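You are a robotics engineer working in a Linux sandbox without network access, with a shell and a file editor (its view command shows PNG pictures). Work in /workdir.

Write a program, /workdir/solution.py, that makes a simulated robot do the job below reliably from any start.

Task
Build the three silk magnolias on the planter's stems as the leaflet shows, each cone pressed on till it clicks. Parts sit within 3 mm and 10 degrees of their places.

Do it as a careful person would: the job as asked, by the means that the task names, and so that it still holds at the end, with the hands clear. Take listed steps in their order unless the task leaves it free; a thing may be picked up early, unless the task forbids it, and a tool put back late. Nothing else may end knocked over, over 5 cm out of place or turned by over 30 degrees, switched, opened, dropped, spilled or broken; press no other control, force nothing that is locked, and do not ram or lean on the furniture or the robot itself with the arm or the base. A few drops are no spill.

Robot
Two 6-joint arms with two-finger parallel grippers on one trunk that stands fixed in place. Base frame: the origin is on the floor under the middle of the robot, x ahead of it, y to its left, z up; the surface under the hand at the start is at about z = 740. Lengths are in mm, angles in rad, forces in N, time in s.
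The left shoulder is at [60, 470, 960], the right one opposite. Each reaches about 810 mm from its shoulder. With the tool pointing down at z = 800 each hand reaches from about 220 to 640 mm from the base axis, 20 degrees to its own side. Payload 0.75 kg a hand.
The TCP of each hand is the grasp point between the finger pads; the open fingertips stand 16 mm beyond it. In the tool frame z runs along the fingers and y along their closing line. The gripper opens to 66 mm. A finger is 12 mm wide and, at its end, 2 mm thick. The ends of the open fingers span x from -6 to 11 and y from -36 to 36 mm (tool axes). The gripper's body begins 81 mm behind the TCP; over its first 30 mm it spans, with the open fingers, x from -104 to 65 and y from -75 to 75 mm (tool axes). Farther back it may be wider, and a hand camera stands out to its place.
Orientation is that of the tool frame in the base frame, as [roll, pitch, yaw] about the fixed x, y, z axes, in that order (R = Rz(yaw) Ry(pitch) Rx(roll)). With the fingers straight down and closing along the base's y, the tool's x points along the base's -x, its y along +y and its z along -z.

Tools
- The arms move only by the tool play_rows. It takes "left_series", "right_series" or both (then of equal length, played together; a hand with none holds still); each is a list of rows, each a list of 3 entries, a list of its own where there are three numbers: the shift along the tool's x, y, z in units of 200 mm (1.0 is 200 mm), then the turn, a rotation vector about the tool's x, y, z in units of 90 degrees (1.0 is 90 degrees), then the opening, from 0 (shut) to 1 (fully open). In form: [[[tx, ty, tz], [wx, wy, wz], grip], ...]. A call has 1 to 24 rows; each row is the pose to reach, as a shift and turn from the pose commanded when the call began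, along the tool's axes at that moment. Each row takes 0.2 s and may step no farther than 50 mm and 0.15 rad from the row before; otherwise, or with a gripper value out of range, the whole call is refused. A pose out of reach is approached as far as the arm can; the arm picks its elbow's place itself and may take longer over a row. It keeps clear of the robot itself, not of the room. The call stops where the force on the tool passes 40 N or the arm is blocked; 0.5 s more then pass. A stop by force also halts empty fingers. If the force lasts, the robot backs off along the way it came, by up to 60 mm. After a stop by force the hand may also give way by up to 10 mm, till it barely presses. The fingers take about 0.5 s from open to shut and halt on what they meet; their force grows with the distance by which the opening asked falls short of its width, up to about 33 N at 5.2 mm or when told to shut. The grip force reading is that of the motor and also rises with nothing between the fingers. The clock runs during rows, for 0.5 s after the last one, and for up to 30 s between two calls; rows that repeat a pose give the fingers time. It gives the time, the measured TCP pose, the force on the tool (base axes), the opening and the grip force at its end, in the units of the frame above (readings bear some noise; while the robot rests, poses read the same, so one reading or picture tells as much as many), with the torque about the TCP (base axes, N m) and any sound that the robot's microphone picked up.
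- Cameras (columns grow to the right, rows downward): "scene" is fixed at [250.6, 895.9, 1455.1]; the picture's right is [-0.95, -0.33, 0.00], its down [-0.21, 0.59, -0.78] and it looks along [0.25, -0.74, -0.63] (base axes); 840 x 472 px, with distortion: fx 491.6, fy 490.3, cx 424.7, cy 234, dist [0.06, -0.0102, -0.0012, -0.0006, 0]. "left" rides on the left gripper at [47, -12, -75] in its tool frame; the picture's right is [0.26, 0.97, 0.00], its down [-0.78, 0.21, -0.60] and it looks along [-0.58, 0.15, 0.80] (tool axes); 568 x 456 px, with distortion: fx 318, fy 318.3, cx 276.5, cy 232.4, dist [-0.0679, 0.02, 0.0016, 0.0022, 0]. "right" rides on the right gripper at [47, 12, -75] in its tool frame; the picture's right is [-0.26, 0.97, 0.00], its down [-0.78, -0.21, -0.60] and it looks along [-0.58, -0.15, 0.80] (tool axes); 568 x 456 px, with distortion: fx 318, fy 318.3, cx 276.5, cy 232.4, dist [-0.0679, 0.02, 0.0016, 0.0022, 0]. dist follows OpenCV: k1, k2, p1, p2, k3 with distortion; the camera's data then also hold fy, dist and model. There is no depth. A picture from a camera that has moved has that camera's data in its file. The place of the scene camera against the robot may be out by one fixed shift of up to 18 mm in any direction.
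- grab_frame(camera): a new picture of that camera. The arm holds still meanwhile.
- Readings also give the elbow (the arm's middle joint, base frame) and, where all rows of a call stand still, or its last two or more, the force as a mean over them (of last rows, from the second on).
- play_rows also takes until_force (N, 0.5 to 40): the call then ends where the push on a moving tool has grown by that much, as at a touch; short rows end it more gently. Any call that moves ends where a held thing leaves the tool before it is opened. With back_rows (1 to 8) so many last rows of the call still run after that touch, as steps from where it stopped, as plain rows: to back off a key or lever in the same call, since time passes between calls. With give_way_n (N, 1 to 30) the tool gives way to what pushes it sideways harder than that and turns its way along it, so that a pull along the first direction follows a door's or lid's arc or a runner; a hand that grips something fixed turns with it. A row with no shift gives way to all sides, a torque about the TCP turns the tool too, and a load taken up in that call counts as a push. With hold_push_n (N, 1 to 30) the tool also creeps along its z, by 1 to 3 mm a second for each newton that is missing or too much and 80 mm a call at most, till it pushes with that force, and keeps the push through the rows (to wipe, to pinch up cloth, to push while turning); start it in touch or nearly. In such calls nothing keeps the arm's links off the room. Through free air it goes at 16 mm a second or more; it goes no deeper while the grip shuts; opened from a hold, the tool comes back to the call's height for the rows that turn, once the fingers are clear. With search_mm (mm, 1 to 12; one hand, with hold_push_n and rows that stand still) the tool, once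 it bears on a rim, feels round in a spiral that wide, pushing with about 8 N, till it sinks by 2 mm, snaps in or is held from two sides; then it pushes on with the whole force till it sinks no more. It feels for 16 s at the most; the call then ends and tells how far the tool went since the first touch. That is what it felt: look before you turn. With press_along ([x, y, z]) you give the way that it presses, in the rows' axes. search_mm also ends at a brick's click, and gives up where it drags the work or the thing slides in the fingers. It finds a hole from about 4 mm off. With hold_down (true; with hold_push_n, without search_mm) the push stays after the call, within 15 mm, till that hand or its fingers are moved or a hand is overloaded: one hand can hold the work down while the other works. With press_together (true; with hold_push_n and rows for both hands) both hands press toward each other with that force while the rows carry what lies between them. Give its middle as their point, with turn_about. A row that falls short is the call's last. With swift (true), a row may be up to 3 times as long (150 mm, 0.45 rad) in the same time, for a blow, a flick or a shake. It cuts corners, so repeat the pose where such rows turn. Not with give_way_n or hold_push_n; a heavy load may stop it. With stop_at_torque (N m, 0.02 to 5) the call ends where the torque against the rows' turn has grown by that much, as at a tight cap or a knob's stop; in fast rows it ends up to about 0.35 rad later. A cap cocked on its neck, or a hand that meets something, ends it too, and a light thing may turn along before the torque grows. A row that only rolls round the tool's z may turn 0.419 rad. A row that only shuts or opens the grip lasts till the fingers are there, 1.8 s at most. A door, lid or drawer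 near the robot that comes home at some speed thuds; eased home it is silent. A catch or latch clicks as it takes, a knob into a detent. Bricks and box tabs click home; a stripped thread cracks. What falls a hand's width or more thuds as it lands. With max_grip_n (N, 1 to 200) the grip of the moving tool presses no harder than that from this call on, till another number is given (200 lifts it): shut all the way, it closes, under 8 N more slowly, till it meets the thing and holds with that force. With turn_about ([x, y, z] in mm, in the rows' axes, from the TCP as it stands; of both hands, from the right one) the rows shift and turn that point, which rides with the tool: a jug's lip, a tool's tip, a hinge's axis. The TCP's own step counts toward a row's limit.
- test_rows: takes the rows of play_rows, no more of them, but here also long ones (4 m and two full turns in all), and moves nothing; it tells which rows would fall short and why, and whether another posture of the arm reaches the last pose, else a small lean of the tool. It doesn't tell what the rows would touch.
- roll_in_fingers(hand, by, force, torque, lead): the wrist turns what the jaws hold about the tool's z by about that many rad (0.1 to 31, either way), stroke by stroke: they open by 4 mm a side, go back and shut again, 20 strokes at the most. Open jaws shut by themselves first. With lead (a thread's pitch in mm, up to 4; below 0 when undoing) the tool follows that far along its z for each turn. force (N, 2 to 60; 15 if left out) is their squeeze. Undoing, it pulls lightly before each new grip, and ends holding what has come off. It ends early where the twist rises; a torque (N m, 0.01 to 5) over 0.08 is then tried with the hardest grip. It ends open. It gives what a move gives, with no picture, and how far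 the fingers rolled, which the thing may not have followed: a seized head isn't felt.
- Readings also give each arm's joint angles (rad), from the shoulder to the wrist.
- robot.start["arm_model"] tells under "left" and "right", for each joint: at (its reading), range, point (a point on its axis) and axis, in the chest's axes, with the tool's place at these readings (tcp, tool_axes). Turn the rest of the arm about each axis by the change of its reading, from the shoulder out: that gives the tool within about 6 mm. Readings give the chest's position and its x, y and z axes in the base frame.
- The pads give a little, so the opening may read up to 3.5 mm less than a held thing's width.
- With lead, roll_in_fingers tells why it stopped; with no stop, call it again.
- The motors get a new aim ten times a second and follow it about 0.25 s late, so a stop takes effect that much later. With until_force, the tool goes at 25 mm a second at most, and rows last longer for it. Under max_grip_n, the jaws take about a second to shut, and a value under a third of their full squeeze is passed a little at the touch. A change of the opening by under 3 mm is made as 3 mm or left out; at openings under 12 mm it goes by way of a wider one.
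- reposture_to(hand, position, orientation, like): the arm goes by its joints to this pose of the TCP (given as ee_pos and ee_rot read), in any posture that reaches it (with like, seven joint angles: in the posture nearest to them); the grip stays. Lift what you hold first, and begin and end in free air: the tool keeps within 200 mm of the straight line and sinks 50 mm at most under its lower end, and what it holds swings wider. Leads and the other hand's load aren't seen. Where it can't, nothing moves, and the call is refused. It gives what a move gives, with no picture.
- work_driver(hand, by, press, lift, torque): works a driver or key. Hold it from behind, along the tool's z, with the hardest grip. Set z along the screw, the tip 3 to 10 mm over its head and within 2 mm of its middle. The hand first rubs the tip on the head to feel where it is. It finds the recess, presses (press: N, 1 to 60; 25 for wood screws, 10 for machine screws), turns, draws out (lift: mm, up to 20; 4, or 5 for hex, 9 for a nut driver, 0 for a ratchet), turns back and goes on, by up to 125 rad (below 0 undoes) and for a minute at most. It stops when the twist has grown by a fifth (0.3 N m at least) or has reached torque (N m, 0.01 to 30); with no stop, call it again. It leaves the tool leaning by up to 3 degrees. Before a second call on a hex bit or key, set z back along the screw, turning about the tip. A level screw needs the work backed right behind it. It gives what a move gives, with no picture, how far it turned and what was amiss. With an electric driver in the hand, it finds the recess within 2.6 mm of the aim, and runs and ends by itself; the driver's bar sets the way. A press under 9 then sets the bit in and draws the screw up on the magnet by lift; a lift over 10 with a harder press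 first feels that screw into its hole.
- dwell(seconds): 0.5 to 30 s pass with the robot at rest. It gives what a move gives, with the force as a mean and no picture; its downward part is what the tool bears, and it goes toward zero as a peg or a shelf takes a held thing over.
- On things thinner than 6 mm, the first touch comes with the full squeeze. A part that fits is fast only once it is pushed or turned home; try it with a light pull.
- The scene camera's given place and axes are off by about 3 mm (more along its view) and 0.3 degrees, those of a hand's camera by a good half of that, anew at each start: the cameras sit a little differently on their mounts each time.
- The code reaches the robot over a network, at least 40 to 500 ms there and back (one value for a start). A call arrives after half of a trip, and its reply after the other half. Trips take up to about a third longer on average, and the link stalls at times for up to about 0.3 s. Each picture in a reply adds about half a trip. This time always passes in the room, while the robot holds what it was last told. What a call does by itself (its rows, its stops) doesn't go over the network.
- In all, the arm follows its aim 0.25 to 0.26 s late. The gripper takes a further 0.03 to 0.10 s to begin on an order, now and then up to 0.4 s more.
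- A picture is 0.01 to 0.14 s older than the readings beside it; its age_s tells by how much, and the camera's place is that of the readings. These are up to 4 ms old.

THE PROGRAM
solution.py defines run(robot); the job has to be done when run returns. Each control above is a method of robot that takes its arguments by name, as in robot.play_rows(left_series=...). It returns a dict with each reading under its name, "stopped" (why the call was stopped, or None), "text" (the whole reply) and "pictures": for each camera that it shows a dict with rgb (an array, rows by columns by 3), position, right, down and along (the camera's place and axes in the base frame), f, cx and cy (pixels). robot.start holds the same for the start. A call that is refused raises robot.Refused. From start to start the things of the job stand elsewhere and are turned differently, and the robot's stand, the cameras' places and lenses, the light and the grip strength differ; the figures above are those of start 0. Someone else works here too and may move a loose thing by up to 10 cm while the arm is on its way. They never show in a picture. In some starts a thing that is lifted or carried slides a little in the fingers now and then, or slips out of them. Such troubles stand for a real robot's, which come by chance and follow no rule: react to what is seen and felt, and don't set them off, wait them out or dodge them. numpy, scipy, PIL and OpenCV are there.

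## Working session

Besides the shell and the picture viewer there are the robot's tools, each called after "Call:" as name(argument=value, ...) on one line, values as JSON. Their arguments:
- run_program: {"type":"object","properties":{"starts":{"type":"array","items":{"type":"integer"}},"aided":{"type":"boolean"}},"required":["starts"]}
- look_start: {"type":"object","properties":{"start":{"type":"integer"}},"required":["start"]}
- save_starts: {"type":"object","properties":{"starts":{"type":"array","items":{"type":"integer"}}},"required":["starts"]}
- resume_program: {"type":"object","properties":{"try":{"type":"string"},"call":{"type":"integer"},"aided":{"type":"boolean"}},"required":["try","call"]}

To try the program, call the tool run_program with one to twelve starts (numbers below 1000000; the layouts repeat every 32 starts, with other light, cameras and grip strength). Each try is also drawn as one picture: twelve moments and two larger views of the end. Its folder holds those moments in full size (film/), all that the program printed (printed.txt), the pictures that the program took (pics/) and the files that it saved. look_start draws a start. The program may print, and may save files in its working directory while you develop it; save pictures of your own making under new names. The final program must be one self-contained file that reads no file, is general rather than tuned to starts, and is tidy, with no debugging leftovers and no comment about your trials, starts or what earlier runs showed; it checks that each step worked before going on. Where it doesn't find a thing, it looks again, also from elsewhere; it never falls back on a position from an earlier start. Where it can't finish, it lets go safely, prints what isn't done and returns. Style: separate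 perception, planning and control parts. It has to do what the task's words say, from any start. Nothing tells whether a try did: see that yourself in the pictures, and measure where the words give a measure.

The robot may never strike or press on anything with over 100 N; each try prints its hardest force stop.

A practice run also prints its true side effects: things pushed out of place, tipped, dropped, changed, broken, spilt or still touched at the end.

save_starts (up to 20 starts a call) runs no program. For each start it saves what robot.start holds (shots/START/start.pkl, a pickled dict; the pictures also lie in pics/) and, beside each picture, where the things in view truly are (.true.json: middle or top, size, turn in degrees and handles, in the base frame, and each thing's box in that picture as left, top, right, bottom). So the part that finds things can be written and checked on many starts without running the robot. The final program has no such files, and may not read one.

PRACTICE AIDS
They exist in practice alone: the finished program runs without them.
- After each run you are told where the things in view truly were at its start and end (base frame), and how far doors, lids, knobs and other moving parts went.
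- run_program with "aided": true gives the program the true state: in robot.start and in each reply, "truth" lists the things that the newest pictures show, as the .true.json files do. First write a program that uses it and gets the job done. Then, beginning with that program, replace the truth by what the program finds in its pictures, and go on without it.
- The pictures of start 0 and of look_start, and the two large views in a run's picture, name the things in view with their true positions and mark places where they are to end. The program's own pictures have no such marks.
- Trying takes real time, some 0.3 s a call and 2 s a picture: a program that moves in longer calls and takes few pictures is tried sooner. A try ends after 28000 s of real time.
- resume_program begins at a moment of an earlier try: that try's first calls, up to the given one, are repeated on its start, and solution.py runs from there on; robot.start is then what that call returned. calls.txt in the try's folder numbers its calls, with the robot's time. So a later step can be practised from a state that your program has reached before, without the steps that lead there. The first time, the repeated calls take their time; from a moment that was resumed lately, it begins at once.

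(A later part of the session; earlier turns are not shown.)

```bash
cd /workdir && cat src/70_job*
```

```text
# =============================================================================
# Control: the job
# =============================================================================

FAULTS = (Trouble, ValueError, cv2.error)     # the last two come of pictures that defy the fits


class Job:
    MOST_TROUBLES = 25
    MOST_STEPS = 80
    MOST_RETHINKS = 2       # how often everything is looked at afresh when no step is found
    MOST_SHIFTS = 7

    def __init__(self, robot):
        self.scene = Scene()
        self.arms = {}
        self.arms.update({side: Arm(robot, side, self.arms) for side in SIDES})
        self.hands = {side: Hand(arm, self.scene, self.chains) for side, arm in self.arms.items()}
        self.lookouts = None
        self.planter_in_doubt = False
        self.sought = Counter()     # the parts that were still missing after the last search
        self.surveys = self.shifts = 0

    def chains(self):
        return {side: arm.mount.chain for side, arm in self.arms.items()}

    def use(self, side):
        """The hand that is to work; the other one is parked."""
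        for other in SIDES:
            if other != side:
                self.hands[other].park()
        return self.hands[side]

    # ---- looking

    def survey(self):
        """Looks over the table with each hand, calibrates the arms, and finds the planter and the parts.

        Each time it is tried again, it looks from other places."""
        views, change = {}, np.multiply((-15, 6, 10, 8, 0), (0, 1, -0.5, 2)[self.surveys % 4])
        self.surveys += 1
        for side, arm in self.arms.items():
            arm.anchor()
            arm.glide([lookout(side, *REST)], 1.5, FULL_OPENING)
        for side, arm in self.arms.items():
            views[side] = []
            arm.anchor()
            for values in SURVEY:
                arm.glide([lookout(side, *(values + change))], 1.2)
                views[side].append(arm.look())
            arm.glide([lookout(side, 400, 25, 1080, -120, -25), lookout(side, *REST)], 1.5)
            balance_colours(arm.mount, views[side])
        sightings = Sightings(views["left"] + views["right"])
        if len(sightings.holes) < 20 or calibrate([arm.mount for arm in self.arms.values()], sightings) > 1.0:
            raise Trouble("the pictures don't agree on where the parts lie")
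        self.lookouts = Lookouts({side: views[side][0] for side in SIDES})
        self.scene.planter = find_planter(sightings.views)
        if self.scene.planter is None:
            raise Trouble("the planter is not to be seen")
        self.scene.home = self.scene.planter.pose.copy()
        for view in sightings.views:
            self.scene.ground.add_view(view, self.scene.planter)
        self.scene.note_parts(sightings.parts())
        self.seek_parts(sightings)

    def look_at(self, points, weights, eyes):
        """Takes the picture that shows most of the points, from none of the places in `eyes`."""
        side, posture, seen, eye = self.lookouts.best(self.scene, points, weights, eyes)
        eyes.append(eye)
        self.use(side).withdraw()
        self.arms[side].travel(Room(self.scene), posture, FULL_OPENING)
        view = self.arms[side].look()
        self.scene.ground.add_view(view, self.scene.planter)
        self.scene.forget_gone(view)
        return view, seen

    def seek_parts(self, sightings, pictures=10):
        """Looks where the table has been seen least, till no part is missing."""
        ground, eyes = self.scene.ground, []
        for _ in range(pictures):
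            for place in sightings.unconfirmed(self.scene.loose):
                ground.doubt(place, 20, 40.0)
            if not self.scene.missing():
                break
            points, weights = ground.wanted_points()
            sightings.add(self.look_at(points, weights, eyes)[0])
            self.scene.note_parts(sightings.parts())
        self.sought = self.scene.missing()

    def measure_planter(self):
        """Measures the planter afresh, with all that lies round it."""
        scene, eyes, sightings = self.scene, [], Sightings()
        points = level_grid((-180, -75), (181, 76), 30.0, Planter.SOIL[2]).reshape(-1, 3)
        points, weights = scene.planter.foot + points @ scene.planter.axes.T, np.ones(len(points))
        for count in range(10):
            view, seen = self.look_at(points, weights, eyes)
            weights[seen] *= 0.5
            sightings.add(view)
            planter = find_planter(sightings.views, scene.planter) if count >= 3 else None
            if planter:
                scene.planter = replace(planter, confirmed=True)
                scene.note_parts(sightings.parts())
                for hand in self.hands.values():
                    hand.pin_errors.clear()
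                self.planter_in_doubt = False
                return
        raise Trouble("the planter is not to be seen")

    def trace(self, move):
        """Seeks a part that doesn't show on its pin; unless it lies on the table, it is on the pin after all."""
        planter = self.scene.planter
        missing = self.scene.missing()[move.part.sort]
        planter.add_layer(move.stem, -1)
        self.scene.ground.doubt(planter.tip(move.stem), 170, 10.0)
        try:
            self.seek_parts(Sightings(), 6)
        finally:
            if self.scene.missing()[move.part.sort] > missing:
                planter.add_layer(move.stem)

    # ---- working

    def next_step(self):
        """Brings what is known of the scene up to date, and plans the next step in it; None if there is none."""
        for hand in self.hands.values():
            hand.free()
        if self.scene.planter is None:
            self.survey()
        elif self.planter_in_doubt:
            self.measure_planter()
        self.sought &= self.scene.missing()
        if self.scene.missing() - self.sought:
            self.seek_parts(Sightings())
        return Strategy(self.scene, self.chains()).next_step(self.shifts < self.MOST_SHIFTS)

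    def perform(self, step):
        hand = self.use(step.side)
        if isinstance(step, Shift):
            self.shifts += 1
            self.planter_in_doubt = True
            hand.shift(step)
            return
        try:
            hand.carry_out(step)
        except NotOnPin as doubt:
            print(doubt)
            self.trace(step)
        except Trouble as trouble:
            self.planter_in_doubt |= isinstance(trouble, PinLost)
            if not isinstance(trouble, Surprise):
                step.part.mishaps.append(step)
            raise

    def work(self):
        troubles = rethinks = 0
        for _ in range(self.MOST_STEPS):
            try:
                step = self.next_step()
                if step is not None:
                    self.perform(step)
                elif self.scene.planter.complete or rethinks == self.MOST_RETHINKS:
                    return
                else:
                    rethinks += 1
                    self.planter_in_doubt, self.sought = True, Counter()
            except FAULTS as trouble:
                print(trouble)
                troubles += 1
                if troubles > self.MOST_TROUBLES:
                    return

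    def finish(self):
        """Lets go, takes the hands away and tells what is left undone."""
        for hand in self.hands.values():
            for attempt in range(5):
                try:
                    if hand.hold and attempt == 3:
                        hand.release()
                    hand.free()
                    hand.park()
                    break
                except FAULTS as trouble:
                    print(trouble)
        if self.scene.planter is None:
            print("Not done: none of the flowers is built.")
            return
        for stem in STEMS:
            wanted = self.scene.planter.wanted(stem)
            if wanted:
                print(f"Not done: stem {stem + 2} still lacks:", ", ".join(map(str, wanted)))


def run(robot):
    job = Job(robot)
    try:
        job.work()
    finally:
        job.finish()
```

```bash
cd /workdir && cat src/62_hand.py
```

```text
# =============================================================================
# Control: what a hand does with the parts
# =============================================================================

class PinLost(Trouble):
    """A pin isn't where it was measured."""


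class Surprise(Trouble):
    """Things are otherwise than a move was planned for, which is no fault of that move."""


class NotOnPin(Trouble):
    """A part that was let go of at a pin doesn't show on it."""


class Hand:
    """The steps of the work, for one arm; each checks its outcome and raises Trouble if that is amiss."""

    PIN_GAP = 3.0                   # between a held part and the pin while they are lined up
    TURN_TOLERANCE = deg(4)
    PRESSES = range(8, 29, 4)       # N, on a cone

    def __init__(self, arm, scene, chains):
        self.arm, self.scene, self.chains = arm, scene, chains
        self.move = None
        self.hold = None            # how the part sits in the fingers
        self.first_hold = None      # how it sat as they shut
        self.clear_height = 0.0     # to which the tool must rise straight up before it goes elsewhere
        self.spots_tried = []       # blocks where laying down the held part has failed
        self.pin_errors = {}        # by stem: how far this arm has found the pin from where it was expected

    @property
    def held(self):
        return self.hold.part_at(*self.arm.pose)

    @property
    def planner(self):
        return Planner(self.scene, self.chains())

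    def tip(self, stem):
        return self.scene.planter.tip(stem) + self.pin_errors.get(stem, 0.0)

    def carry_out(self, move):
        self.move = move
        if move.stem is not None and move.part.kind is CONE:
            self.sight_pin(move)
        self.take(move)
        if move.stem is None:
            self.lay(move)
        elif move.part.kind is CONE:
            self.press_on(move)
        else:
            self.thread(move)

    # ---- moving about

    def roomy_opening(self, q, narrowest):
        """As wide an opening of the fingers as there is room for in a posture."""
        room, chain = Room(self.scene), self.arm.mount.chain
        return max([narrowest, *(width for width in (50.0, 38.0) if room.clearance(chain, q[None], width)[0] > 4)])

    def approach(self, position, axes, narrowest):
        """Brings the empty hand to a pose."""
        goal = self.arm.posture(position, axes)
        self.arm.travel(Room(self.scene), goal, self.roomy_opening(goal, narrowest))

    def withdraw(self):
        """Lifts the hand straight out from among the things."""
        position, axes = self.arm.pose
        if position[2] < self.clear_height - 5:
            try:
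                self.arm.slide(np.r_[position[:2], self.clear_height], axes)
            except OutOfReach:
                self.arm.sink(position[2] - self.clear_height)
        self.clear_height = 0.0

    def close_on(self, position, axes, opening, lift=0.0):
        """Lowers the hand from where it hovers to a pose, and shuts the fingers.

        If a fingertip comes to rest on something first, the hand stays that high, or by `lift` higher."""
        arm = self.arm
        self.clear_height = arm.pose[0][2]
        for rise, step in ((14.0, 12.0), (0.0, 5.0)):
            unloaded = arm.bearing_force
            arm.slide(position + UP * rise, axes, step, opening, free=rise > 0)
            if arm.pose[0][2] > position[2] + rise + 4 and arm.bearing_force > 10:
                raise Trouble("the hand has met something on its way down")
        for _ in range(4):
            above = arm.pose[0][2] - position[2]
            if above > 1.2 - lift and arm.bearing_force > unloaded + 2.5:
                position = position + UP * (above + lift)
                arm.relax()
                if lift:
                    arm.sink(-lift)
            arm.trim(PAD, position + axes @ PAD, 1.2, 1.2, 1)
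        if arm.pose[0][2] > position[2] + 1.2:
            arm.relax()
        arm.grip(0.0)

    def park(self):
        self.withdraw()
        goal = lookout(self.arm.side, *REST)
        if abs(self.arm.q - goal).max() > 0.15:
            self.arm.travel(Room(self.scene), goal, FULL_OPENING)

    # ---- on the table

    def take(self, move):
        arm, part = self.arm, move.part
        opening = opening_for(part.kind, move.crosswise)
        position, axes = grasp_pose(part, move.azimuth, move.tilt)
        self.approach(position + UP * HOVER, axes, opening)
        self.confirm(move)
        self.close_on(*grasp_pose(part, move.azimuth, move.tilt), opening, lift=1.0 if part.kind is CONE else 0.0)
        if not self.grips():
            arm.grip(opening)
            raise Trouble(f"the fingers missed the {part}")
        self.scene.loose.remove(part)
        self.hold = self.first_hold = Hold.of(part, *arm.pose).centred(not move.crosswise)
        self.withdraw()
        sidestep = find_sidestep(arm.mount.chain, Room(self.scene), arm.q, arm.width, self.hold.balls())
        if sidestep.any():
            arm.slide(arm.pose[0] + sidestep, arm.pose[1])
        self.inspect()

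    def confirm(self, move):
        """Measures a part afresh from just over it, and checks that the move still suits it."""
        part, view = move.part, self.arm.look()
        found = refind(view, part)
        if found is None:
            self.scene.forget(part)
            raise Trouble(f"the {part} isn't where it was")
        shift, twist, known = found.middle - part.middle, wrap(found.yaw - part.yaw), len(self.scene.loose)
        part.origin, part.axes = found.origin, found.axes
        self.scene.forget_gone(view, but=part)
        if (np.linalg.norm(shift) > 5 or abs(twist) > deg(15) or len(self.scene.loose) < known
                or not self.planner.can_take(move)):
            raise Surprise(f"the {part} or its neighbours lie otherwise than planned")

    def grips(self):
        """Whether the fingers are as far apart as the part is wide."""
        kind = self.move.part.kind
        return kind.width - 4.5 < self.arm.width < (kind.hub if self.move.crosswise else kind.width) + 2.5

    def inspect(self):
        """Measures how the part sits in the fingers."""
        part = self.hold.part
        if not self.grips():
            raise Trouble(f"the {part} has slipped")
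        if part.kind is not CONE:
            view = self.arm.look()
            hold = fit_hold(view, self.hold)
            if hold is None:
                raise Trouble(f"the {part} doesn't sit well in the fingers")
            twist, match = find_turn([view], hold.part_at(*view.hand)) if part.kind.lobes else (0.0, 0.0)
            self.hold = replace(hold, axes=hold.axes @ rot_z(twist * (match > 0.3)))
        elif self.move.stem is not None:
            self.hold = fit_cone_hold(self.arm.look(), self.first_hold)
            swing = np.linalg.norm(log_rot(self.hold.axes @ self.first_hold.axes.T))
            slide = np.linalg.norm(self.hold.middle - self.first_hold.middle)
            if (swing > deg(12) or slide > 2.4 or self.arm.width < CONE.width - 2.5) and part.relays < 5:
                raise Surprise("the cone has shifted in the fingers")

    def carry(self, origin, axes):
        """Brings the held part through the air to a pose."""
        goal = self.arm.posture(*self.hold.hand_pose(origin, axes))
        self.arm.travel(Room(self.scene), goal, load=self.hold.balls())

    def lay(self, move):
        """Lays the held part on the table; the hand goes as planned and no lower, however the part sits in it."""
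        arm, part = self.arm, self.hold.part
        position, tool = grasp_pose(move.goal, settled(part.kind, move.azimuth), move.tilt)
        axes = tool @ self.hold.axes
        origin = move.goal.middle - axes[:, 2] * part.kind.hub / 2
        origin += UP * max(position[2] - self.hold.hand_pose(origin, axes)[0][2], 0)
        self.carry(origin + UP * HOVER, axes)
        self.clear_height = arm.pose[0][2]
        arm.slide(*self.hold.hand_pose(origin + UP * 10, axes), free=True)
        try:
            self.lower(origin, axes, 2)
        except Stopped:
            if self.held.origin[2] > origin[2] + 10:
                raise
        laid = Part.lying(part.kind, part.pink, self.held.middle, self.held.yaw)
        self.scene.loose.append(replace(laid, relays=part.relays + 1, mishaps=part.mishaps))
        self.release()
        self.withdraw()

    def lower(self, origin, axes, tries=3):
        """Lowers the held part till it rests at its place; returns how far above that it stays."""
        for beyond in (1.0, 2.0, 2.0)[:tries]:
            self.arm.slide(*self.hold.hand_pose(origin - UP * beyond, axes), step=5, insist=True)
            if self.held.origin[2] < origin[2] + 1:
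                break
        return self.held.origin[2] - origin[2]

    def release(self):
        """Opens the fingers; wider round a leaf pair, whose flange could wedge between their tips."""
        kind, self.hold = self.hold.part.kind, None
        self.arm.relax()
        self.arm.grip(30.0 if kind is LEAF else opening_for(kind, self.move.crosswise))

    def free(self):
        """Frees the hand after a step that went wrong: whatever it still holds is laid on the table."""
        if self.hold and self.arm.width < self.hold.part.kind.width - 6:
            self.scene.ground.doubt(self.held.middle, 150, 10.0)
            self.release()
        self.withdraw()
        if self.hold:
            move = self.planner.set_down(self.move, self.spots_tried)
            if move is None:
                self.spots_tried = []
                raise Trouble(f"there is no place to lay the {self.hold.part}")
            self.spots_tried.append((*move.goal.middle[:2], 0, 0, 0, 5, 0))
            self.lay(move)
        self.spots_tried = []

    # ---- on the stems

    def sight_pin(self, move):
        """Measures a pin with the empty hand, from where the cone will be held over it."""
        hold = Hold.of(move.part, *grasp_pose(move.part, move.azimuth, move.tilt))
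        self.approach(*hold.hand_pose(self.tip(move.stem) + UP * PIN_HOVER, move.goal.axes), 38.0)
        tip = find_pin_over_stamens(self.arm.look(), self.tip(move.stem))
        if tip is None:
            raise PinLost("a pin doesn't show in its stamen ring")
        self.pin_errors[move.stem] = tip - self.scene.planter.tip(move.stem)

    def line_up(self, point, target, axes):
        """Brings a point (in tool axes) onto a target, while the held part has the given axes."""
        tool = axes @ self.hold.axes.T
        if np.linalg.norm(target - tool @ point - self.arm.pose[0]) > 4:
            self.arm.slide(target - tool @ point, tool, step=5)
        self.arm.trim(point, target, 0.8, 1.5, 5)

    def aim(self, stem, axes):
        """Measures a pin through the held part's hole, seeking round for it; tells whether it was seen."""
        hold = self.hold
        sight = hold.middle - self.arm.mount.place
        beyond = hold.middle - sight / (sight @ hold.axes[:, 2]) * (hold.part.kind.hub / 2 + self.PIN_GAP)
        offsets, sightings = [np.zeros(3), *circle(6) * 3.5], 0
        while offsets and sightings < 3:
            self.line_up(beyond, self.tip(stem) + offsets.pop(0), axes)
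            view = self.arm.look()
            centre = view.camera.at_height(view.camera.project(self.held.middle), self.tip(stem)[2])
            seen = find_pin_through_hole(view, centre)
            if seen is not None:
                self.pin_errors[stem] = seen - self.scene.planter.tip(stem)
                offsets, sightings = [np.zeros(3)] * int(np.linalg.norm(seen - centre) > 1.2), sightings + 1
        return sightings > 0

    def hover(self, stem, axes):
        """Brings the held part over a pin, turned so that the hand has room to lower it; returns its axes."""
        for attempt in range(4):
            turned = self.planner.turn_on_stem(self.move, self.hold, axes)
            if turned is None:
                break
            if attempt and np.allclose(turned, axes):
                return axes
            axes = turned
            self.carry(self.tip(stem) + UP * PIN_HOVER, axes)
            self.clear_height = self.arm.pose[0][2]
            self.inspect()
        raise Trouble(f"the {self.hold.part} sits too far askew in the fingers")

    def enter(self, stem, axes):
        """Sets the held part's hole over the pin's tip, feeling round a little if it won't go on."""
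        for offset in (*np.zeros((2, 3)), *circle(5) * 1.5):
            if self.hold.part.kind is not CONE and not self.aim(stem, axes) and not self.scene.planter.confirmed:
                raise PinLost("a pin doesn't show through the hole")
            self.line_up(self.hold.origin, self.tip(stem) + offset + UP * self.PIN_GAP, axes)
            if self.sink_on(self.tip(stem)[2]) and (self.hold.part.kind is not CONE or self.caps(stem)):
                return
            self.arm.slide(*self.hold.hand_pose(self.tip(stem) + UP * 7, axes), step=5)
            self.inspect()
            if self.planner.turn_on_stem(self.move, self.hold, axes) is None:
                raise Trouble(f"the {self.hold.part} sits too far askew in the fingers")
        raise PinLost(f"the {self.hold.part} won't go onto the pin")

    def sink_on(self, height):
        """Bears lightly on a pin's tip at this height; tells whether the held part goes over it."""
        self.arm.sink(self.held.origin[2] - height + 1, 6.0)
        for needed in (-np.inf, 2.0, 3.0):
            if not needed < height - self.held.origin[2] < 4.5:
                break
            self.arm.sink(0.0, 4.0)
        return height - self.held.origin[2] >= 4.5

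    def caps(self, stem):
        """Whether the held cone is over the pin, rather than pushed back or aside in the fingers."""
        self.inspect()
        miss = self.held.origin - self.tip(stem)
        return np.linalg.norm(miss[:2]) < 3.2 and miss[2] < -3.0

    def thread(self, move):
        stem, axes = move.stem, self.hover(move.stem, move.goal.axes)
        try:
            self.enter(stem, axes)
            if self.lower(np.r_[self.tip(stem)[:2], move.goal.origin[2]], axes) > 4.5:
                raise Trouble(f"the {move.part} sticks on the pin")
        except Trouble:
            if self.grips():    # else it has left the fingers, and may have slid down the pin
                raise
        self.leave(replace(move.goal, origin=np.r_[self.tip(stem)[:2], move.goal.origin[2]], axes=axes))

    def leave(self, goal):
        """Lets go of a part on its pin, and turns leaves or petals back if they spin as it does."""
        self.scene.planter.add_layer(self.move.stem)
        for tries_left in range(8, -1, -1):
            if self.hold:
                self.release()
            self.withdraw()
            error = self.check(goal)
            if abs(error) < self.TURN_TOLERANCE:
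                return
            if tries_left:
                with suppress(Trouble):     # whatever comes of it, the part is looked at again
                    self.turn_back(replace(goal, axes=rot_z(goal.yaw + error)), error)
        print(f"The {goal} stays turned by {np.degrees(error):.0f} degrees.")

    def check(self, goal):
        """Looks at a part that the hand has left on a pin, and tells how far it is turned from its place."""
        views = []
        self.arm.anchor()
        for rise in (0.0, 12.0, 12.0):
            if rise:
                self.arm.sink(-rise)
                self.arm.grip(self.roomy_opening(self.arm.q, self.arm.opening))
            views.append(self.arm.look())
            error = find_turn_on_pin(views, goal)
            if error is not None:
                return error
        raise NotOnPin(f"the {goal} doesn't show on its pin")

    def turn_back(self, placed, error):
        """Takes a part on its pin, and turns it back by as much of `error` as the arm has room for."""
        arm, move = self.arm, self.move
        azimuth, tilt, twist = self.planner.turning_grasp(move, -error, bearing(arm.pose[1][:, 0]))
        position, axes = grasp_pose(placed, azimuth - placed.yaw, tilt)
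        opening = opening_for(placed.kind)
        self.approach(position + UP * (self.tip(move.stem)[2] + PIN_HOVER - placed.origin[2]), axes, opening)
        self.close_on(position, axes, opening)
        self.hold, axes = Hold.of(placed, *arm.pose), rot_z(placed.yaw + twist)
        arm.slide(*self.hold.hand_pose(placed.origin + UP * 3, axes), step=4)
        self.lower(placed.origin, axes)

    def press_on(self, move):
        """Sets the cone on the pin and presses ever harder till it clicks."""
        arm = self.arm
        self.enter(move.stem, self.hover(move.stem, move.goal.axes))
        arm.heard = ""
        with suppress(Stopped):
            for force in self.PRESSES:
                arm.push(-UP * force)
                if "snap" in arm.heard or np.linalg.norm((self.held.origin - self.tip(move.stem))[:2]) > 5:
                    break
            arm.push(np.zeros(3))
        if "snap" not in arm.heard:
            raise Trouble("the cone didn't click")
        self.scene.planter.add_layer(move.stem)
        self.release()
        self.withdraw()

    # ---- the planter

    def shift(self, shift):
        """Lifts an end of the planter just off the table by its pin, draws it along and sets it down."""
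        arm, position = self.arm, shift.grip_point - shift.axes @ PAD
        self.approach(position + UP * Shift.HOVER, shift.axes, Shift.OPENING)
        self.close_on(position, shift.axes, Shift.OPENING)
        position, axes = arm.pose
        start = position + axes @ PAD

        def moved():
            return arm.pose[0] + arm.pose[1] @ PAD - start

        try:
            if not 3 < arm.width < 8:
                raise PinLost("the fingers missed the planter's pin")
            arm.push(UP * 3.5)
            arm.slide(position + UP * 6, axes, step=3)
            for force in (5.5, 7.5, 9.5, 11.5):
                if moved()[2] < 4:
                    arm.push(UP * force)
            aim = arm.q + shift.stroke
            arm.follow(np.linspace(arm.q, aim, int(np.linalg.norm(shift.way) / 2.5))[1:])
            aim, axes = arm.mount.chain.forward(aim)
            for _ in range(3 if arm.q[2] > Shift.STRETCHED else 0):
                short = shift.way + UP * 6 - moved()
                if np.linalg.norm(short) > 7:
                    aim = aim + short / max(np.linalg.norm(short) / 12, 1)
                    arm.slide(aim, axes, step=3)
            arm.slide(arm.pose[0] - UP * moved()[2], arm.pose[1], step=3)
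            arm.push(np.zeros(3))
        finally:
            self.scene.planter.pose = replace(shift, way=moved() * [1, 1, 0]).poses[-1]
            arm.relax()
            arm.grip(Shift.OPENING)
        self.withdraw()
```

```bash
cd /workdir && cat src/52_moves.py src/54_strategy.py
```

```text
# =============================================================================
# Planning: how to take a part and bring it to its stem
# =============================================================================

AZIMUTHS = deg(np.arange(0, 360, 5.0))
TILTS = deg(np.arange(-50, 46, 5.0))
HOVER = 55.0        # of the hand over a part on the table
PIN_HOVER = 18.0    # of a held part over a pin's tip


def grasp_pose(part, azimuth, tilt):
    """The tool pose(s) for taking a part, with the hand's azimuth counted from the part's yaw."""
    axes = hand_axes(part.yaw + azimuth, tilt)
    rise = part.kind.tips + 6 * (abs(np.sin(tilt)) + np.cos(tilt))
    floor = part.middle[2] - (8 if part.kind is CONE else part.kind.hub / 2)
    point = np.array([*part.middle[:2], floor]) + UP * np.asarray(rise)[..., None]
    return point - axes @ PAD, axes


def is_crosswise(kind, azimuth):
    """Whether the fingers meet a cone so far askew that they hold it as it lies, by its ends."""
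    return (kind is CONE) & (abs(wrap(azimuth, np.pi)) > deg(12))


def settled(kind, azimuth):
    """The hand's azimuth from the part's yaw once the fingers have shut, which pushes a cone into line."""
    return azimuth - wrap(azimuth, np.pi) * (kind is CONE) * ~is_crosswise(kind, azimuth)


def opening_for(kind, crosswise=False):
    return (kind.hub if crosswise else kind.width) + (11.0 if kind is CONE else 8.0)


def stem_axes(kind, azimuth):
    """A part's axes on a stem, for a hand of this azimuth that took it along its yaw."""
    return rot_z(azimuth + np.pi) if kind is CONE else rot_z(azimuth)


@dataclass
class Move:
    """One arm takes a part and brings it to a stem, or to a spot on the table."""
    part: Part
    side: str
    azimuth: float          # of the hand as it takes the part, counted from the part's yaw
    tilt: float
    goal: Part              # the part as it is to end
    stem: int = None
    cost: float = 0.0

    @property
    def crosswise(self):
        return is_crosswise(self.part.kind, self.azimuth)

    def distances(self):
        """How many grid steps each grasp (side, tilt, azimuth) lies from that of this move."""
        steps = np.maximum(abs(TILTS - self.tilt)[:, None], abs(wrap(AZIMUTHS - self.azimuth))) / deg(5)
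        return np.array([steps if side == self.side else steps + np.inf for side in SIDES])


class Planner:
    """Searches hand poses on a grid of arms, tilts and azimuths, for one state of the scene."""

    RELAY_COST = 4.0

    def __init__(self, scene, chains):
        self.scene, self.chains = scene, chains
        self.table_costs, self.stem_costs = cache(self.table_costs), cache(self.stem_costs)

    def supposing(self, **changes):
        """The planner for a changed scene."""
        return Planner(replace(self.scene, **changes), self.chains)

    def when_due(self, kind):
        """The planner for the time when the flowers have grown to this layer."""
        layer, planter = LAYERS.index(kind), self.scene.planter
        return self.supposing(planter=Planter(planter.pose, {
            stem: max(count, layer + abs(stem)) for stem, count in planter.layers.items()}))

    def pose_costs(self, room, opening, positions, axes, rises, slack=0.0):
        """The cost (side, ...) of hand poses that must be good at each of the rises.

        A `slack` of 1 allows for the small errors that turn up as a plan is carried out."""
        costs = np.full((len(SIDES),) + positions.shape[:-1], np.inf)
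        for side, out in zip(SIDES, costs):
            chain = self.chains[side]
            q = np.array([chain.inverse(positions + UP * rise, axes) for rise in rises])
            margin = joint_margin(q).min(0) + 0.03 * slack
            usable = (margin > 0) & (np.ptp(q, axis=0).max(-1) < 1.0)
            if usable.any():
                q = q[:, usable]
                gap = np.min([room.clearance(chain, level, opening) for level in q], axis=0) + 2 * slack
                strain = 2.0 * np.exp(-margin[usable] / 0.08) + np.exp((JOINT_LOW[2] - q[..., 2].min(0)) / 0.15)
                out[usable] = np.where(gap > 0, 4 * np.exp(-abs(gap) / 5) + 0.4 * abs(q[0, :, 3]) + strain, np.inf)
        return costs

    def reach_costs(self, part, room, crosswise=False):
        """The cost (side, tilt, azimuth from the part's yaw) of having the hand at a lying part."""
        positions, axes = grasp_pose(part, *np.meshgrid(AZIMUTHS, TILTS))
        return self.pose_costs(room, opening_for(part.kind, crosswise), positions, axes, (0.0, HOVER))

    @staticmethod
    def grasp_costs(part):
        """The cost (side, tilt, azimuth from the part's yaw) of gripping a part, wherever it lies."""
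        costs = (TILTS[:, None] / deg(40)) ** 4 + sum(4.0 * (move.distances() < 3.5) for move in part.mishaps)
        if part.kind is NARROW:     # a finger that leans farther meets the rim of its bowl
            costs = costs + 6.0 * (abs(TILTS[:, None]) > deg(36))
        if part.kind is CONE:
            costs = costs + np.where(is_crosswise(CONE, AZIMUTHS), 2.5 + 1.5 * abs(np.sin(2 * AZIMUTHS)),
                                     30 * np.sin(AZIMUTHS) ** 2)
        return costs

    def table_costs(self, part):
        """The cost (side, tilt, azimuth from the part's yaw) of taking a lying part."""
        room = Room(self.scene, part)
        costs = self.reach_costs(part, room)
        if part.kind is CONE:
            costs = np.where(is_crosswise(CONE, AZIMUTHS), self.reach_costs(part, room, True), costs)
        return costs + self.grasp_costs(part)

    def can_take(self, move):
        """Whether a move's grasp is in reach and clear, as the part lies now."""
        position, axes = grasp_pose(move.part, move.azimuth, move.tilt)
        costs = self.pose_costs(Room(self.scene, move.part), opening_for(move.part.kind, move.crosswise),
                                position[None], axes[None], (0.0, HOVER), 1.0)
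        return np.isfinite(costs[SIDES.index(move.side), 0])

    def seat_costs(self, hold, stem, axes, slack=0.0):
        """The cost (side, ...) of lowering a held part with these axes onto a stem."""
        planter, kind = self.scene.planter, hold.part.kind
        seat = planter.place(stem, kind).origin
        rises = (0.0, planter.tip(stem)[2] - seat[2] + PIN_HOVER)
        return self.pose_costs(Room(self.scene, without_stem=stem), opening_for(kind), *hold.hand_pose(seat, axes),
                               rises, slack)

    def stem_costs(self, kind, stem):
        """The cost (side, tilt on the table, azimuth from the planter's yaw) of threading a part.

        The camera is to be on top there, looking down the part's hole."""
        part = Part.lying(kind, False, (0.0, 0.0), 0.0)
        azimuths, tilts = np.meshgrid(AZIMUTHS, TILTS)
        if kind is CONE:
            costs = np.where(tilts < deg(-32), ((tilts + deg(46)) / deg(8)) ** 2, np.inf)
        else:
            steepest = deg(36 if kind is NARROW else 46)
            costs = np.where((tilts > deg(12)) & (tilts < steepest), ((tilts - deg(28)) / deg(14)) ** 2, np.inf)
        costs, usable = np.array([costs] * len(SIDES)), np.isfinite(costs)
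        hold = Hold.of(part, *grasp_pose(part, 0 * azimuths[usable], tilts[usable]))
        costs[:, usable] += self.seat_costs(hold, stem, stem_axes(kind, self.scene.planter.pose[2] + azimuths[usable]))
        return costs

    def turn_on_stem(self, move, hold, axes):
        """The axes for a part on its stem, `axes` if they will do, given how it really sits in the fingers."""
        turns = wrap(AZIMUTHS[::len(AZIMUTHS) // (move.part.kind.lobes or len(AZIMUTHS))])
        costs = self.seat_costs(hold, move.stem, rot_z(turns) @ axes, 1.0)[SIDES.index(move.side)]
        if np.isinf(costs.min()):
            return None
        return rot_z(turns[np.argmin(costs + 2.0 * (turns != 0) + abs(turns))]) @ axes

    def turning_grasp(self, move, twist, near):
        """The hand's azimuth and tilt for taking a part on its stem, and how much of `twist` it can turn it by.

        Other things being equal, the azimuth is to be `near` a given one."""
        costs = self.stem_costs(move.part.kind, move.stem)[SIDES.index(move.side)]
        azimuths, swept, options = self.scene.planter.pose[2] + AZIMUTHS, costs, []
        for steps in range(1, 10):
            swept = np.maximum(swept, np.roll(costs, -steps * int(np.sign(twist)), axis=1))
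            turned = np.clip(twist, -AZIMUTHS[steps], AZIMUTHS[steps])
            total = swept + abs(wrap(azimuths - near)) + abs(twist - turned) / deg(4)
            tilt, azimuth = cheapest(total)
            options.append((total[tilt, azimuth], azimuths[azimuth], TILTS[tilt], turned))
        cost, *grasp = min(options)
        return grasp if np.isfinite(cost) else (near, move.tilt, np.clip(twist, -deg(6), deg(6)))

    def last_leg(self, part, stem):
        """The cost (side, tilt, azimuth from the part's yaw) of going on to a stem from each grasp,
        and the index of the hand's azimuth at the stem."""
        count = len(AZIMUTHS)
        shifts = (np.arange(count)[:, None] + np.arange(0, count, count // (part.kind.lobes or count))) % count
        options = self.stem_costs(part.kind, stem)[..., shifts]
        if part.kind is CONE:
            options[:, :, 1:] = np.inf
        return options.min(-1), shifts[np.arange(count), options.argmin(-1)]

    def direct(self, part, stem):
        """The move that brings a part to a stem in one go, or None."""
        onward, arrival = self.last_leg(part, stem)
        costs = self.table_costs(part) + onward
        best = side, tilt, azimuth = cheapest(costs)
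        if np.isinf(costs[best]):
            return None
        planter = self.scene.planter
        goal = planter.place(stem, part.kind)
        goal.axes = stem_axes(part.kind, planter.pose[2] + AZIMUTHS[arrival[best]] - AZIMUTHS[azimuth])
        return Move(part, SIDES[side], AZIMUTHS[azimuth], TILTS[tilt], goal, stem, costs[best])

    def free_spots(self, part, shunned):
        """Places on the bare table, and for each the room that the part has there at each yaw."""
        ground, kind = self.scene.ground, part.kind
        spots = level_grid((290, -340), (640, 470), 15.0, TABLE).reshape(-1, 3)
        radius = 16.5 if kind is LEAF else kind.radius
        offsets = heading(AZIMUTHS[::3, None]) * np.linspace(-1, 1, 5)[:, None] * (kind.radius - radius)
        discs = spots[:, None, None] + offsets
        gaps = nearest_block(discs, [*self.scene.blocks(part), *shunned])
        inland = ndimage.distance_transform_edt(ground.level)[ground.cells(discs)] * ground.STEP
        gaps = np.minimum(gaps, inland - 10).min(-1).repeat(3, axis=1) - radius
        usable = gaps.max(1) > 10
        return spots[usable], gaps[usable]

    def relay(self, part, stem=None, shunned=(), taking=None):
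        """The move that lays a part where it can be taken when it is due and, if a stem is given,
        from where it can be brought to that stem; or None. `taking` gives the grasps' costs."""
        taking = self.table_costs(part) if taking is None else taking
        onward = np.zeros_like(taking) if stem is None else self.last_leg(part, stem)[0]
        onward = onward + self.grasp_costs(replace(part, mishaps=[]))
        spots, gaps = self.free_spots(part, shunned)
        if np.isinf(taking.min()) or np.isinf(onward.min()) or not len(spots):
            return None

        def strain(costs):
            reach = np.array([np.linalg.norm((spots - SHOULDER[side])[:, :2], axis=1) for side in SIDES])
            return (costs.min((1, 2))[:, None] + (np.maximum(reach - 560, 0) / 80) ** 2).min(0)

        promise = (strain(taking) + strain(onward) + 4 * np.exp(-gaps.max(1) / 25)
                   + np.linalg.norm(spots - part.middle, axis=1) / 500)
        room, count = Room(self.when_due(part.kind).scene, part), len(AZIMUTHS)
        laying, retaking = ((np.arange(count)[:, None] + np.round(azimuths / AZIMUTHS[1]).astype(int)) % count
                            for azimuths in (settled(part.kind, AZIMUTHS), AZIMUTHS))
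        best = None
        for attempt in range(40):
            k = np.argmin(promise)
            if np.isinf(promise[k]) or (best and attempt >= 8):
                break
            promise[np.linalg.norm(spots - spots[k], axis=1) < 25] = np.inf
            there = self.reach_costs(Part.lying(part.kind, part.pink, spots[k], 0.0), room)
            first, second = there[..., laying] + taking[:, :, None], there[..., retaking] + onward[:, :, None]
            costs = (first.min((0, 1, 3)) + second.min((0, 1, 3)) + self.RELAY_COST * (1 + part.relays)
                     + np.where(gaps[k] > 10, 4 * np.exp(-gaps[k] / 15), np.inf))
            yaw = np.argmin(costs)
            if costs[yaw] < (best.cost if best else np.inf):
                side, tilt, azimuth = cheapest(first[:, :, yaw])
                goal = Part.lying(part.kind, part.pink, spots[k], AZIMUTHS[yaw])
                best = Move(part, SIDES[side], AZIMUTHS[azimuth], TILTS[tilt], goal, None, costs[yaw])
        return best

    def set_down(self, move, shunned):
        """The move that lays down the part which was taken for another move; or None."""
        return self.relay(move.part, shunned=shunned, taking=np.where(move.distances() < 0.5, 0.0, np.inf))

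    def move_for(self, part, stem):
        """The next move on a part's way to a stem, or None."""
        direct = self.direct(part, stem)
        if direct and direct.cost < 7:
            return direct
        return min(filter(None, (direct, self.relay(part, stem))), key=lambda move: move.cost, default=None)

    def make_room(self, part, plan):
        """The move that takes away whichever other part keeps plan(planner) from finding a move; or None."""
        loose = self.scene.loose
        if not plan(self.supposing(loose=[part])):
            return None
        for blocker in sorted(loose, key=lambda other: np.linalg.norm(other.middle - part.middle))[1:]:
            others = [other for other in loose if other is not blocker]
            freed = plan(self.supposing(loose=others))
            if freed:
                shunned = [(*at.middle[:2], 0, 0, 0, at.kind.radius + 35, 0) for at in (part, freed.goal, blocker)]
                move = self.relay(blocker, shunned=shunned)
                if move and plan(self.supposing(loose=others + [move.goal])):
                    return move
        return None


# =============================================================================
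# Planning: what to do next
# =============================================================================

@dataclass(eq=False)
class Shift:
    """One arm lifts an end of the planter a little by its pin, and draws it along; the other end trails."""
    planter: Planter
    stem: int
    way: np.ndarray
    side: str = None
    axes: np.ndarray = None     # the hand's as it takes the pin
    stroke: np.ndarray = None   # how far the joints turn as it draws

    HOVER = 35.0
    OPENING = 20.0
    STRETCHED = 1.1             # the elbow's angle below which its friction may stop the move

    @property
    def grip_point(self):
        return self.planter.tip(self.stem) - UP * (11.0 if self.planter.layers[self.stem] < 3 else 6.5)

    @cached_property
    def poses(self):
        """Those that the planter passes through."""
        half, poses = Planter.BOX[0], []
        outward = self.stem * self.planter.axes[:, 0]
        heel = self.planter.foot - half * outward
        for share in (0.25, 0.5, 0.75, 1.0):
            pin = self.planter.foot + Planter.STEM_SPACING * self.stem * self.planter.axes[:, 0] + share * self.way
            turned = unit(pin - heel)
            middle = pin - Planter.STEM_SPACING * turned
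            heel = middle - half * turned
            poses.append(np.r_[middle[:2], self.planter.pose[2] + wrap(bearing(turned) - bearing(outward))])
        return poses

    @property
    def outcome(self):
        return Planter(self.poses[-1], self.planter.layers)


class Strategy:
    """Follows the leaflet layer by layer, and first clears up whatever would hinder that."""

    def __init__(self, scene, chains):
        self.scene, self.planner = scene, Planner(scene, chains)
        self.alone = self.planner.supposing(loose=[])       # as if a part had no neighbours

    def next_step(self, may_shift):
        """The next Move or Shift, or None if nothing more can be done."""
        return ((may_shift and self.rearrangement(6.0)) or self.rescue() or self.assembly()
                or (may_shift and self.rearrangement(2.5)) or None)

    def wanted_parts(self):
        sorts = {part.sort for stem in STEMS for part in self.scene.planter.wanted(stem)}
        return [part for part in self.scene.loose if part.sort in sorts]

    def assembly(self):
        """The next move for the lowest layer that can go on."""
        planter, planner = self.scene.planter, self.planner
        for layer, kind in enumerate(LAYERS):
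            stems = [stem for stem in STEMS if planter.layers[stem] == layer]
            pairs = [(part, stem) for stem in stems for part in self.scene.loose
                     if part.sort == planter.place(stem, kind).sort]
            costs = {pair: min(move.cost, 12) if (move := planner.direct(*pair)) else 12 for pair in pairs}

            def outlook(pair):
                """The cost of the whole layer if it begins with this pair."""
                parts, rest = list({p for p, _ in pairs} - {pair[0]}), [s for s in stems if s != pair[1]]
                return costs[pair] + min(sum(costs.get(other, 30) for other in zip(order, rest))
                                         for order in permutations(parts + [None] * len(rest), len(rest)))

            pairs.sort(key=lambda pair: outlook(pair) + 0.1 * costs[pair])
            for group in ([pair for pair in pairs if pair[1]], [pair for pair in pairs if not pair[1]]):
                for part, stem in group:
                    if move := planner.move_for(part, stem):
                        return move
                for part, stem in group:
                    if move := planner.make_room(part, lambda other: other.move_for(part, stem)):
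                        return move
        return None

    def rescue(self):
        """The move that takes a part from where the growing flowers would shut it in, or None."""
        for part in self.wanted_parts():
            now = self.alone.table_costs(part).min()
            if part.relays == 0 and self.alone.when_due(part.kind).table_costs(part).min() > now + 2.5:
                move = self.planner.relay(part) or self.planner.make_room(part, lambda other: other.relay(part))
                if move:
                    return move
        return None

    @staticmethod
    def hindrances(planner, parts):
        """What it costs to take each of the parts, and to serve each stem."""
        for part in parts:
            yield planner.table_costs(part).min()
        for stem, kind in product(STEMS, (CONE, LEAF, NARROW, STAMEN)):
            if planner.scene.planter.layers[stem] <= LAYERS.index(kind):
                yield 4 * planner.when_due(kind).stem_costs(kind, stem).min()

    def rearrangement(self, limit):
        """If a part or a stem costs more than the limit: a shift of the planter, or a move that clears its way."""
        parts = self.wanted_parts()
        costs = list(self.hindrances(self.alone, parts))
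        if max(costs, default=0) < limit:
            return None
        stuck = [part for part, cost in zip(parts, costs) if cost >= limit]
        for shift, swept, blockers in self.remedies(stuck, min(max(costs) - limit / 3, 14.0)):
            if not blockers:
                return shift
            for part in blockers:
                def clear(planner):
                    return planner.relay(part, shunned=[np.add(block, [0, 0, 0, 0, 0, 15, 0]) for block in swept])
                if move := clear(self.planner) or self.planner.make_room(part, clear):
                    return move
        return None

    def walks(self):
        """Series of shifts: one end of the planter is drawn any way, and then the other may be swung after it."""
        planter = self.scene.planter
        ends = [stem for stem in (-1, 1) if planter.layers[stem] <= LAYERS.index(STAMEN)]
        for stem, length, angle in product(ends, (28, 42, 58, 76, 96, 118), deg(np.arange(-150, 151, 30))):
            first = Shift(planter, stem, length * stem * heading(planter.pose[2] + angle))
            yield [first]
            for swing in (-105, -80, -55, -30, 30, 55, 80, 105) if -stem in ends else ():
                yield [first, Shift(first.outcome, -stem, swing * first.outcome.axes[:, 1])]

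    def open_walks(self, stuck):
        """The walks that stay on the bare table: (effort, shifts, swept blocks, parts in their way)."""
        scene = self.scene
        outline = level_grid((-150, -50), (151, 51), 10.0, 0.0).reshape(-1, 3)
        rims = np.array([part.middle + circle(16) * [part.kind.radius, 16 if part.kind is LEAF else part.kind.radius, 0]
                         @ rot_z(part.yaw).T for part in scene.loose]).reshape(-1, 16, 3)
        for shifts in self.walks():
            poses = [pose for shift in shifts for pose in shift.poses[1::2]]
            change = poses[-1] - scene.home
            under = np.array([[*pose[:2], 0] + outline @ rot_z(pose[2]).T for pose in poses])
            if abs(change[2]) < deg(26) and scene.ground.level[scene.ground.cells(under)].all():
                swept = [box_block(pose) for pose in poses]
                blockers = [part for part, gap in zip(scene.loose, nearest_block(rims, swept).min(1)) if gap < 8]
                if not set(blockers) & set(stuck):
                    effort = (np.linalg.norm(change[:2]) / 40) ** 2 + abs(change[2]) / deg(15) + 2 * len(blockers)
                    effort += sum(1 + np.linalg.norm(shift.way) / 100 for shift in shifts)
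                    effort += 2.5 * (np.linalg.norm(change[:2]) > 45)
                    yield effort, shifts, swept, blockers

    def choose_grip(self, shift):
        """Settles the arm, the hand's axes and the joints' stroke for a shift, and returns their cost.

        Where the elbow is nearly stretched, friction reads as a great force if it turns against the
        shoulder; the hand then draws by swinging down, while the pin swivels between the fingers."""
        azimuths, tilts = np.meshgrid(AZIMUTHS[::2], deg(np.arange(0, 71, 10)))
        axes, ends = hand_axes(azimuths, tilts), []
        for planter, way in ((shift.planter, 0.0), (shift.outcome, shift.way)):
            room = Room(replace(self.scene, planter=planter), without_stem=shift.stem)
            positions = shift.grip_point + way - axes @ PAD
            ends.append((self.planner.pose_costs(room, Shift.OPENING, positions, axes, (0.0, Shift.HOVER)),
                         np.array([self.planner.chains[side].inverse(positions, axes) for side in SIDES])))
        (first_costs, first), (last_costs, last) = ends
        options = []
        for swing in range(3):
            stroke = last[:, :len(tilts) - swing] - first[:, swing:]
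            elbow = first[:, swing:, :, 2] + np.minimum(stroke[..., 2], 0)
            rising = (stroke[..., 1] < 0) & (stroke[..., 2] < -0.005)
            costs = (first_costs[:, swing:] + last_costs[:, :len(tilts) - swing] + 0.8 * swing
                     + ((tilts[swing:] - deg(25)) / deg(35)) ** 2
                     + np.minimum(np.exp((1.25 - elbow) / 0.1), 8.0 - 3 * elbow))
            costs[(abs(stroke).max(-1) > 1.0) | (~rising & (elbow < Shift.STRETCHED))] = np.inf
            best = cheapest(costs)
            options.append((costs[best], SIDES[best[0]], axes[swing:][best[1:]], stroke[best]))
        cost, shift.side, shift.axes, shift.stroke = min(options, key=lambda option: option[0])
        return cost

    def remedies(self, stuck, limit):
        """The best few walks that free the stuck parts, and after which nothing costs as much as the limit:
        (first shift, swept blocks, parts in their way)."""
        found, grip_cost, parts = [], cache(self.choose_grip), self.wanted_parts()
        for effort, shifts, swept, blockers in sorted(self.open_walks(stuck), key=lambda walk: walk[0]):
            if len(found) >= 3 and effort + 5 > found[0][0]:
                break
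            if np.isinf(grip_cost(shifts[0])):
                continue
            near = [part for part in parts if part not in blockers + stuck
                    and nearest_block(part.middle, swept[-1:]) < 130]
            costs = [0.0]
            for cost in self.hindrances(self.alone.supposing(planter=shifts[-1].outcome), stuck + near):
                costs.append(cost)
                if cost >= limit:
                    break
            else:
                total = effort + 1.5 * max(costs) + 0.7 * sum(map(grip_cost, shifts))
                if np.isfinite(total):
                    found.append((total, shifts[0], swept, blockers))
                    found.sort(key=lambda remedy: remedy[0])
        return [remedy[1:] for remedy in found[:4]]
```

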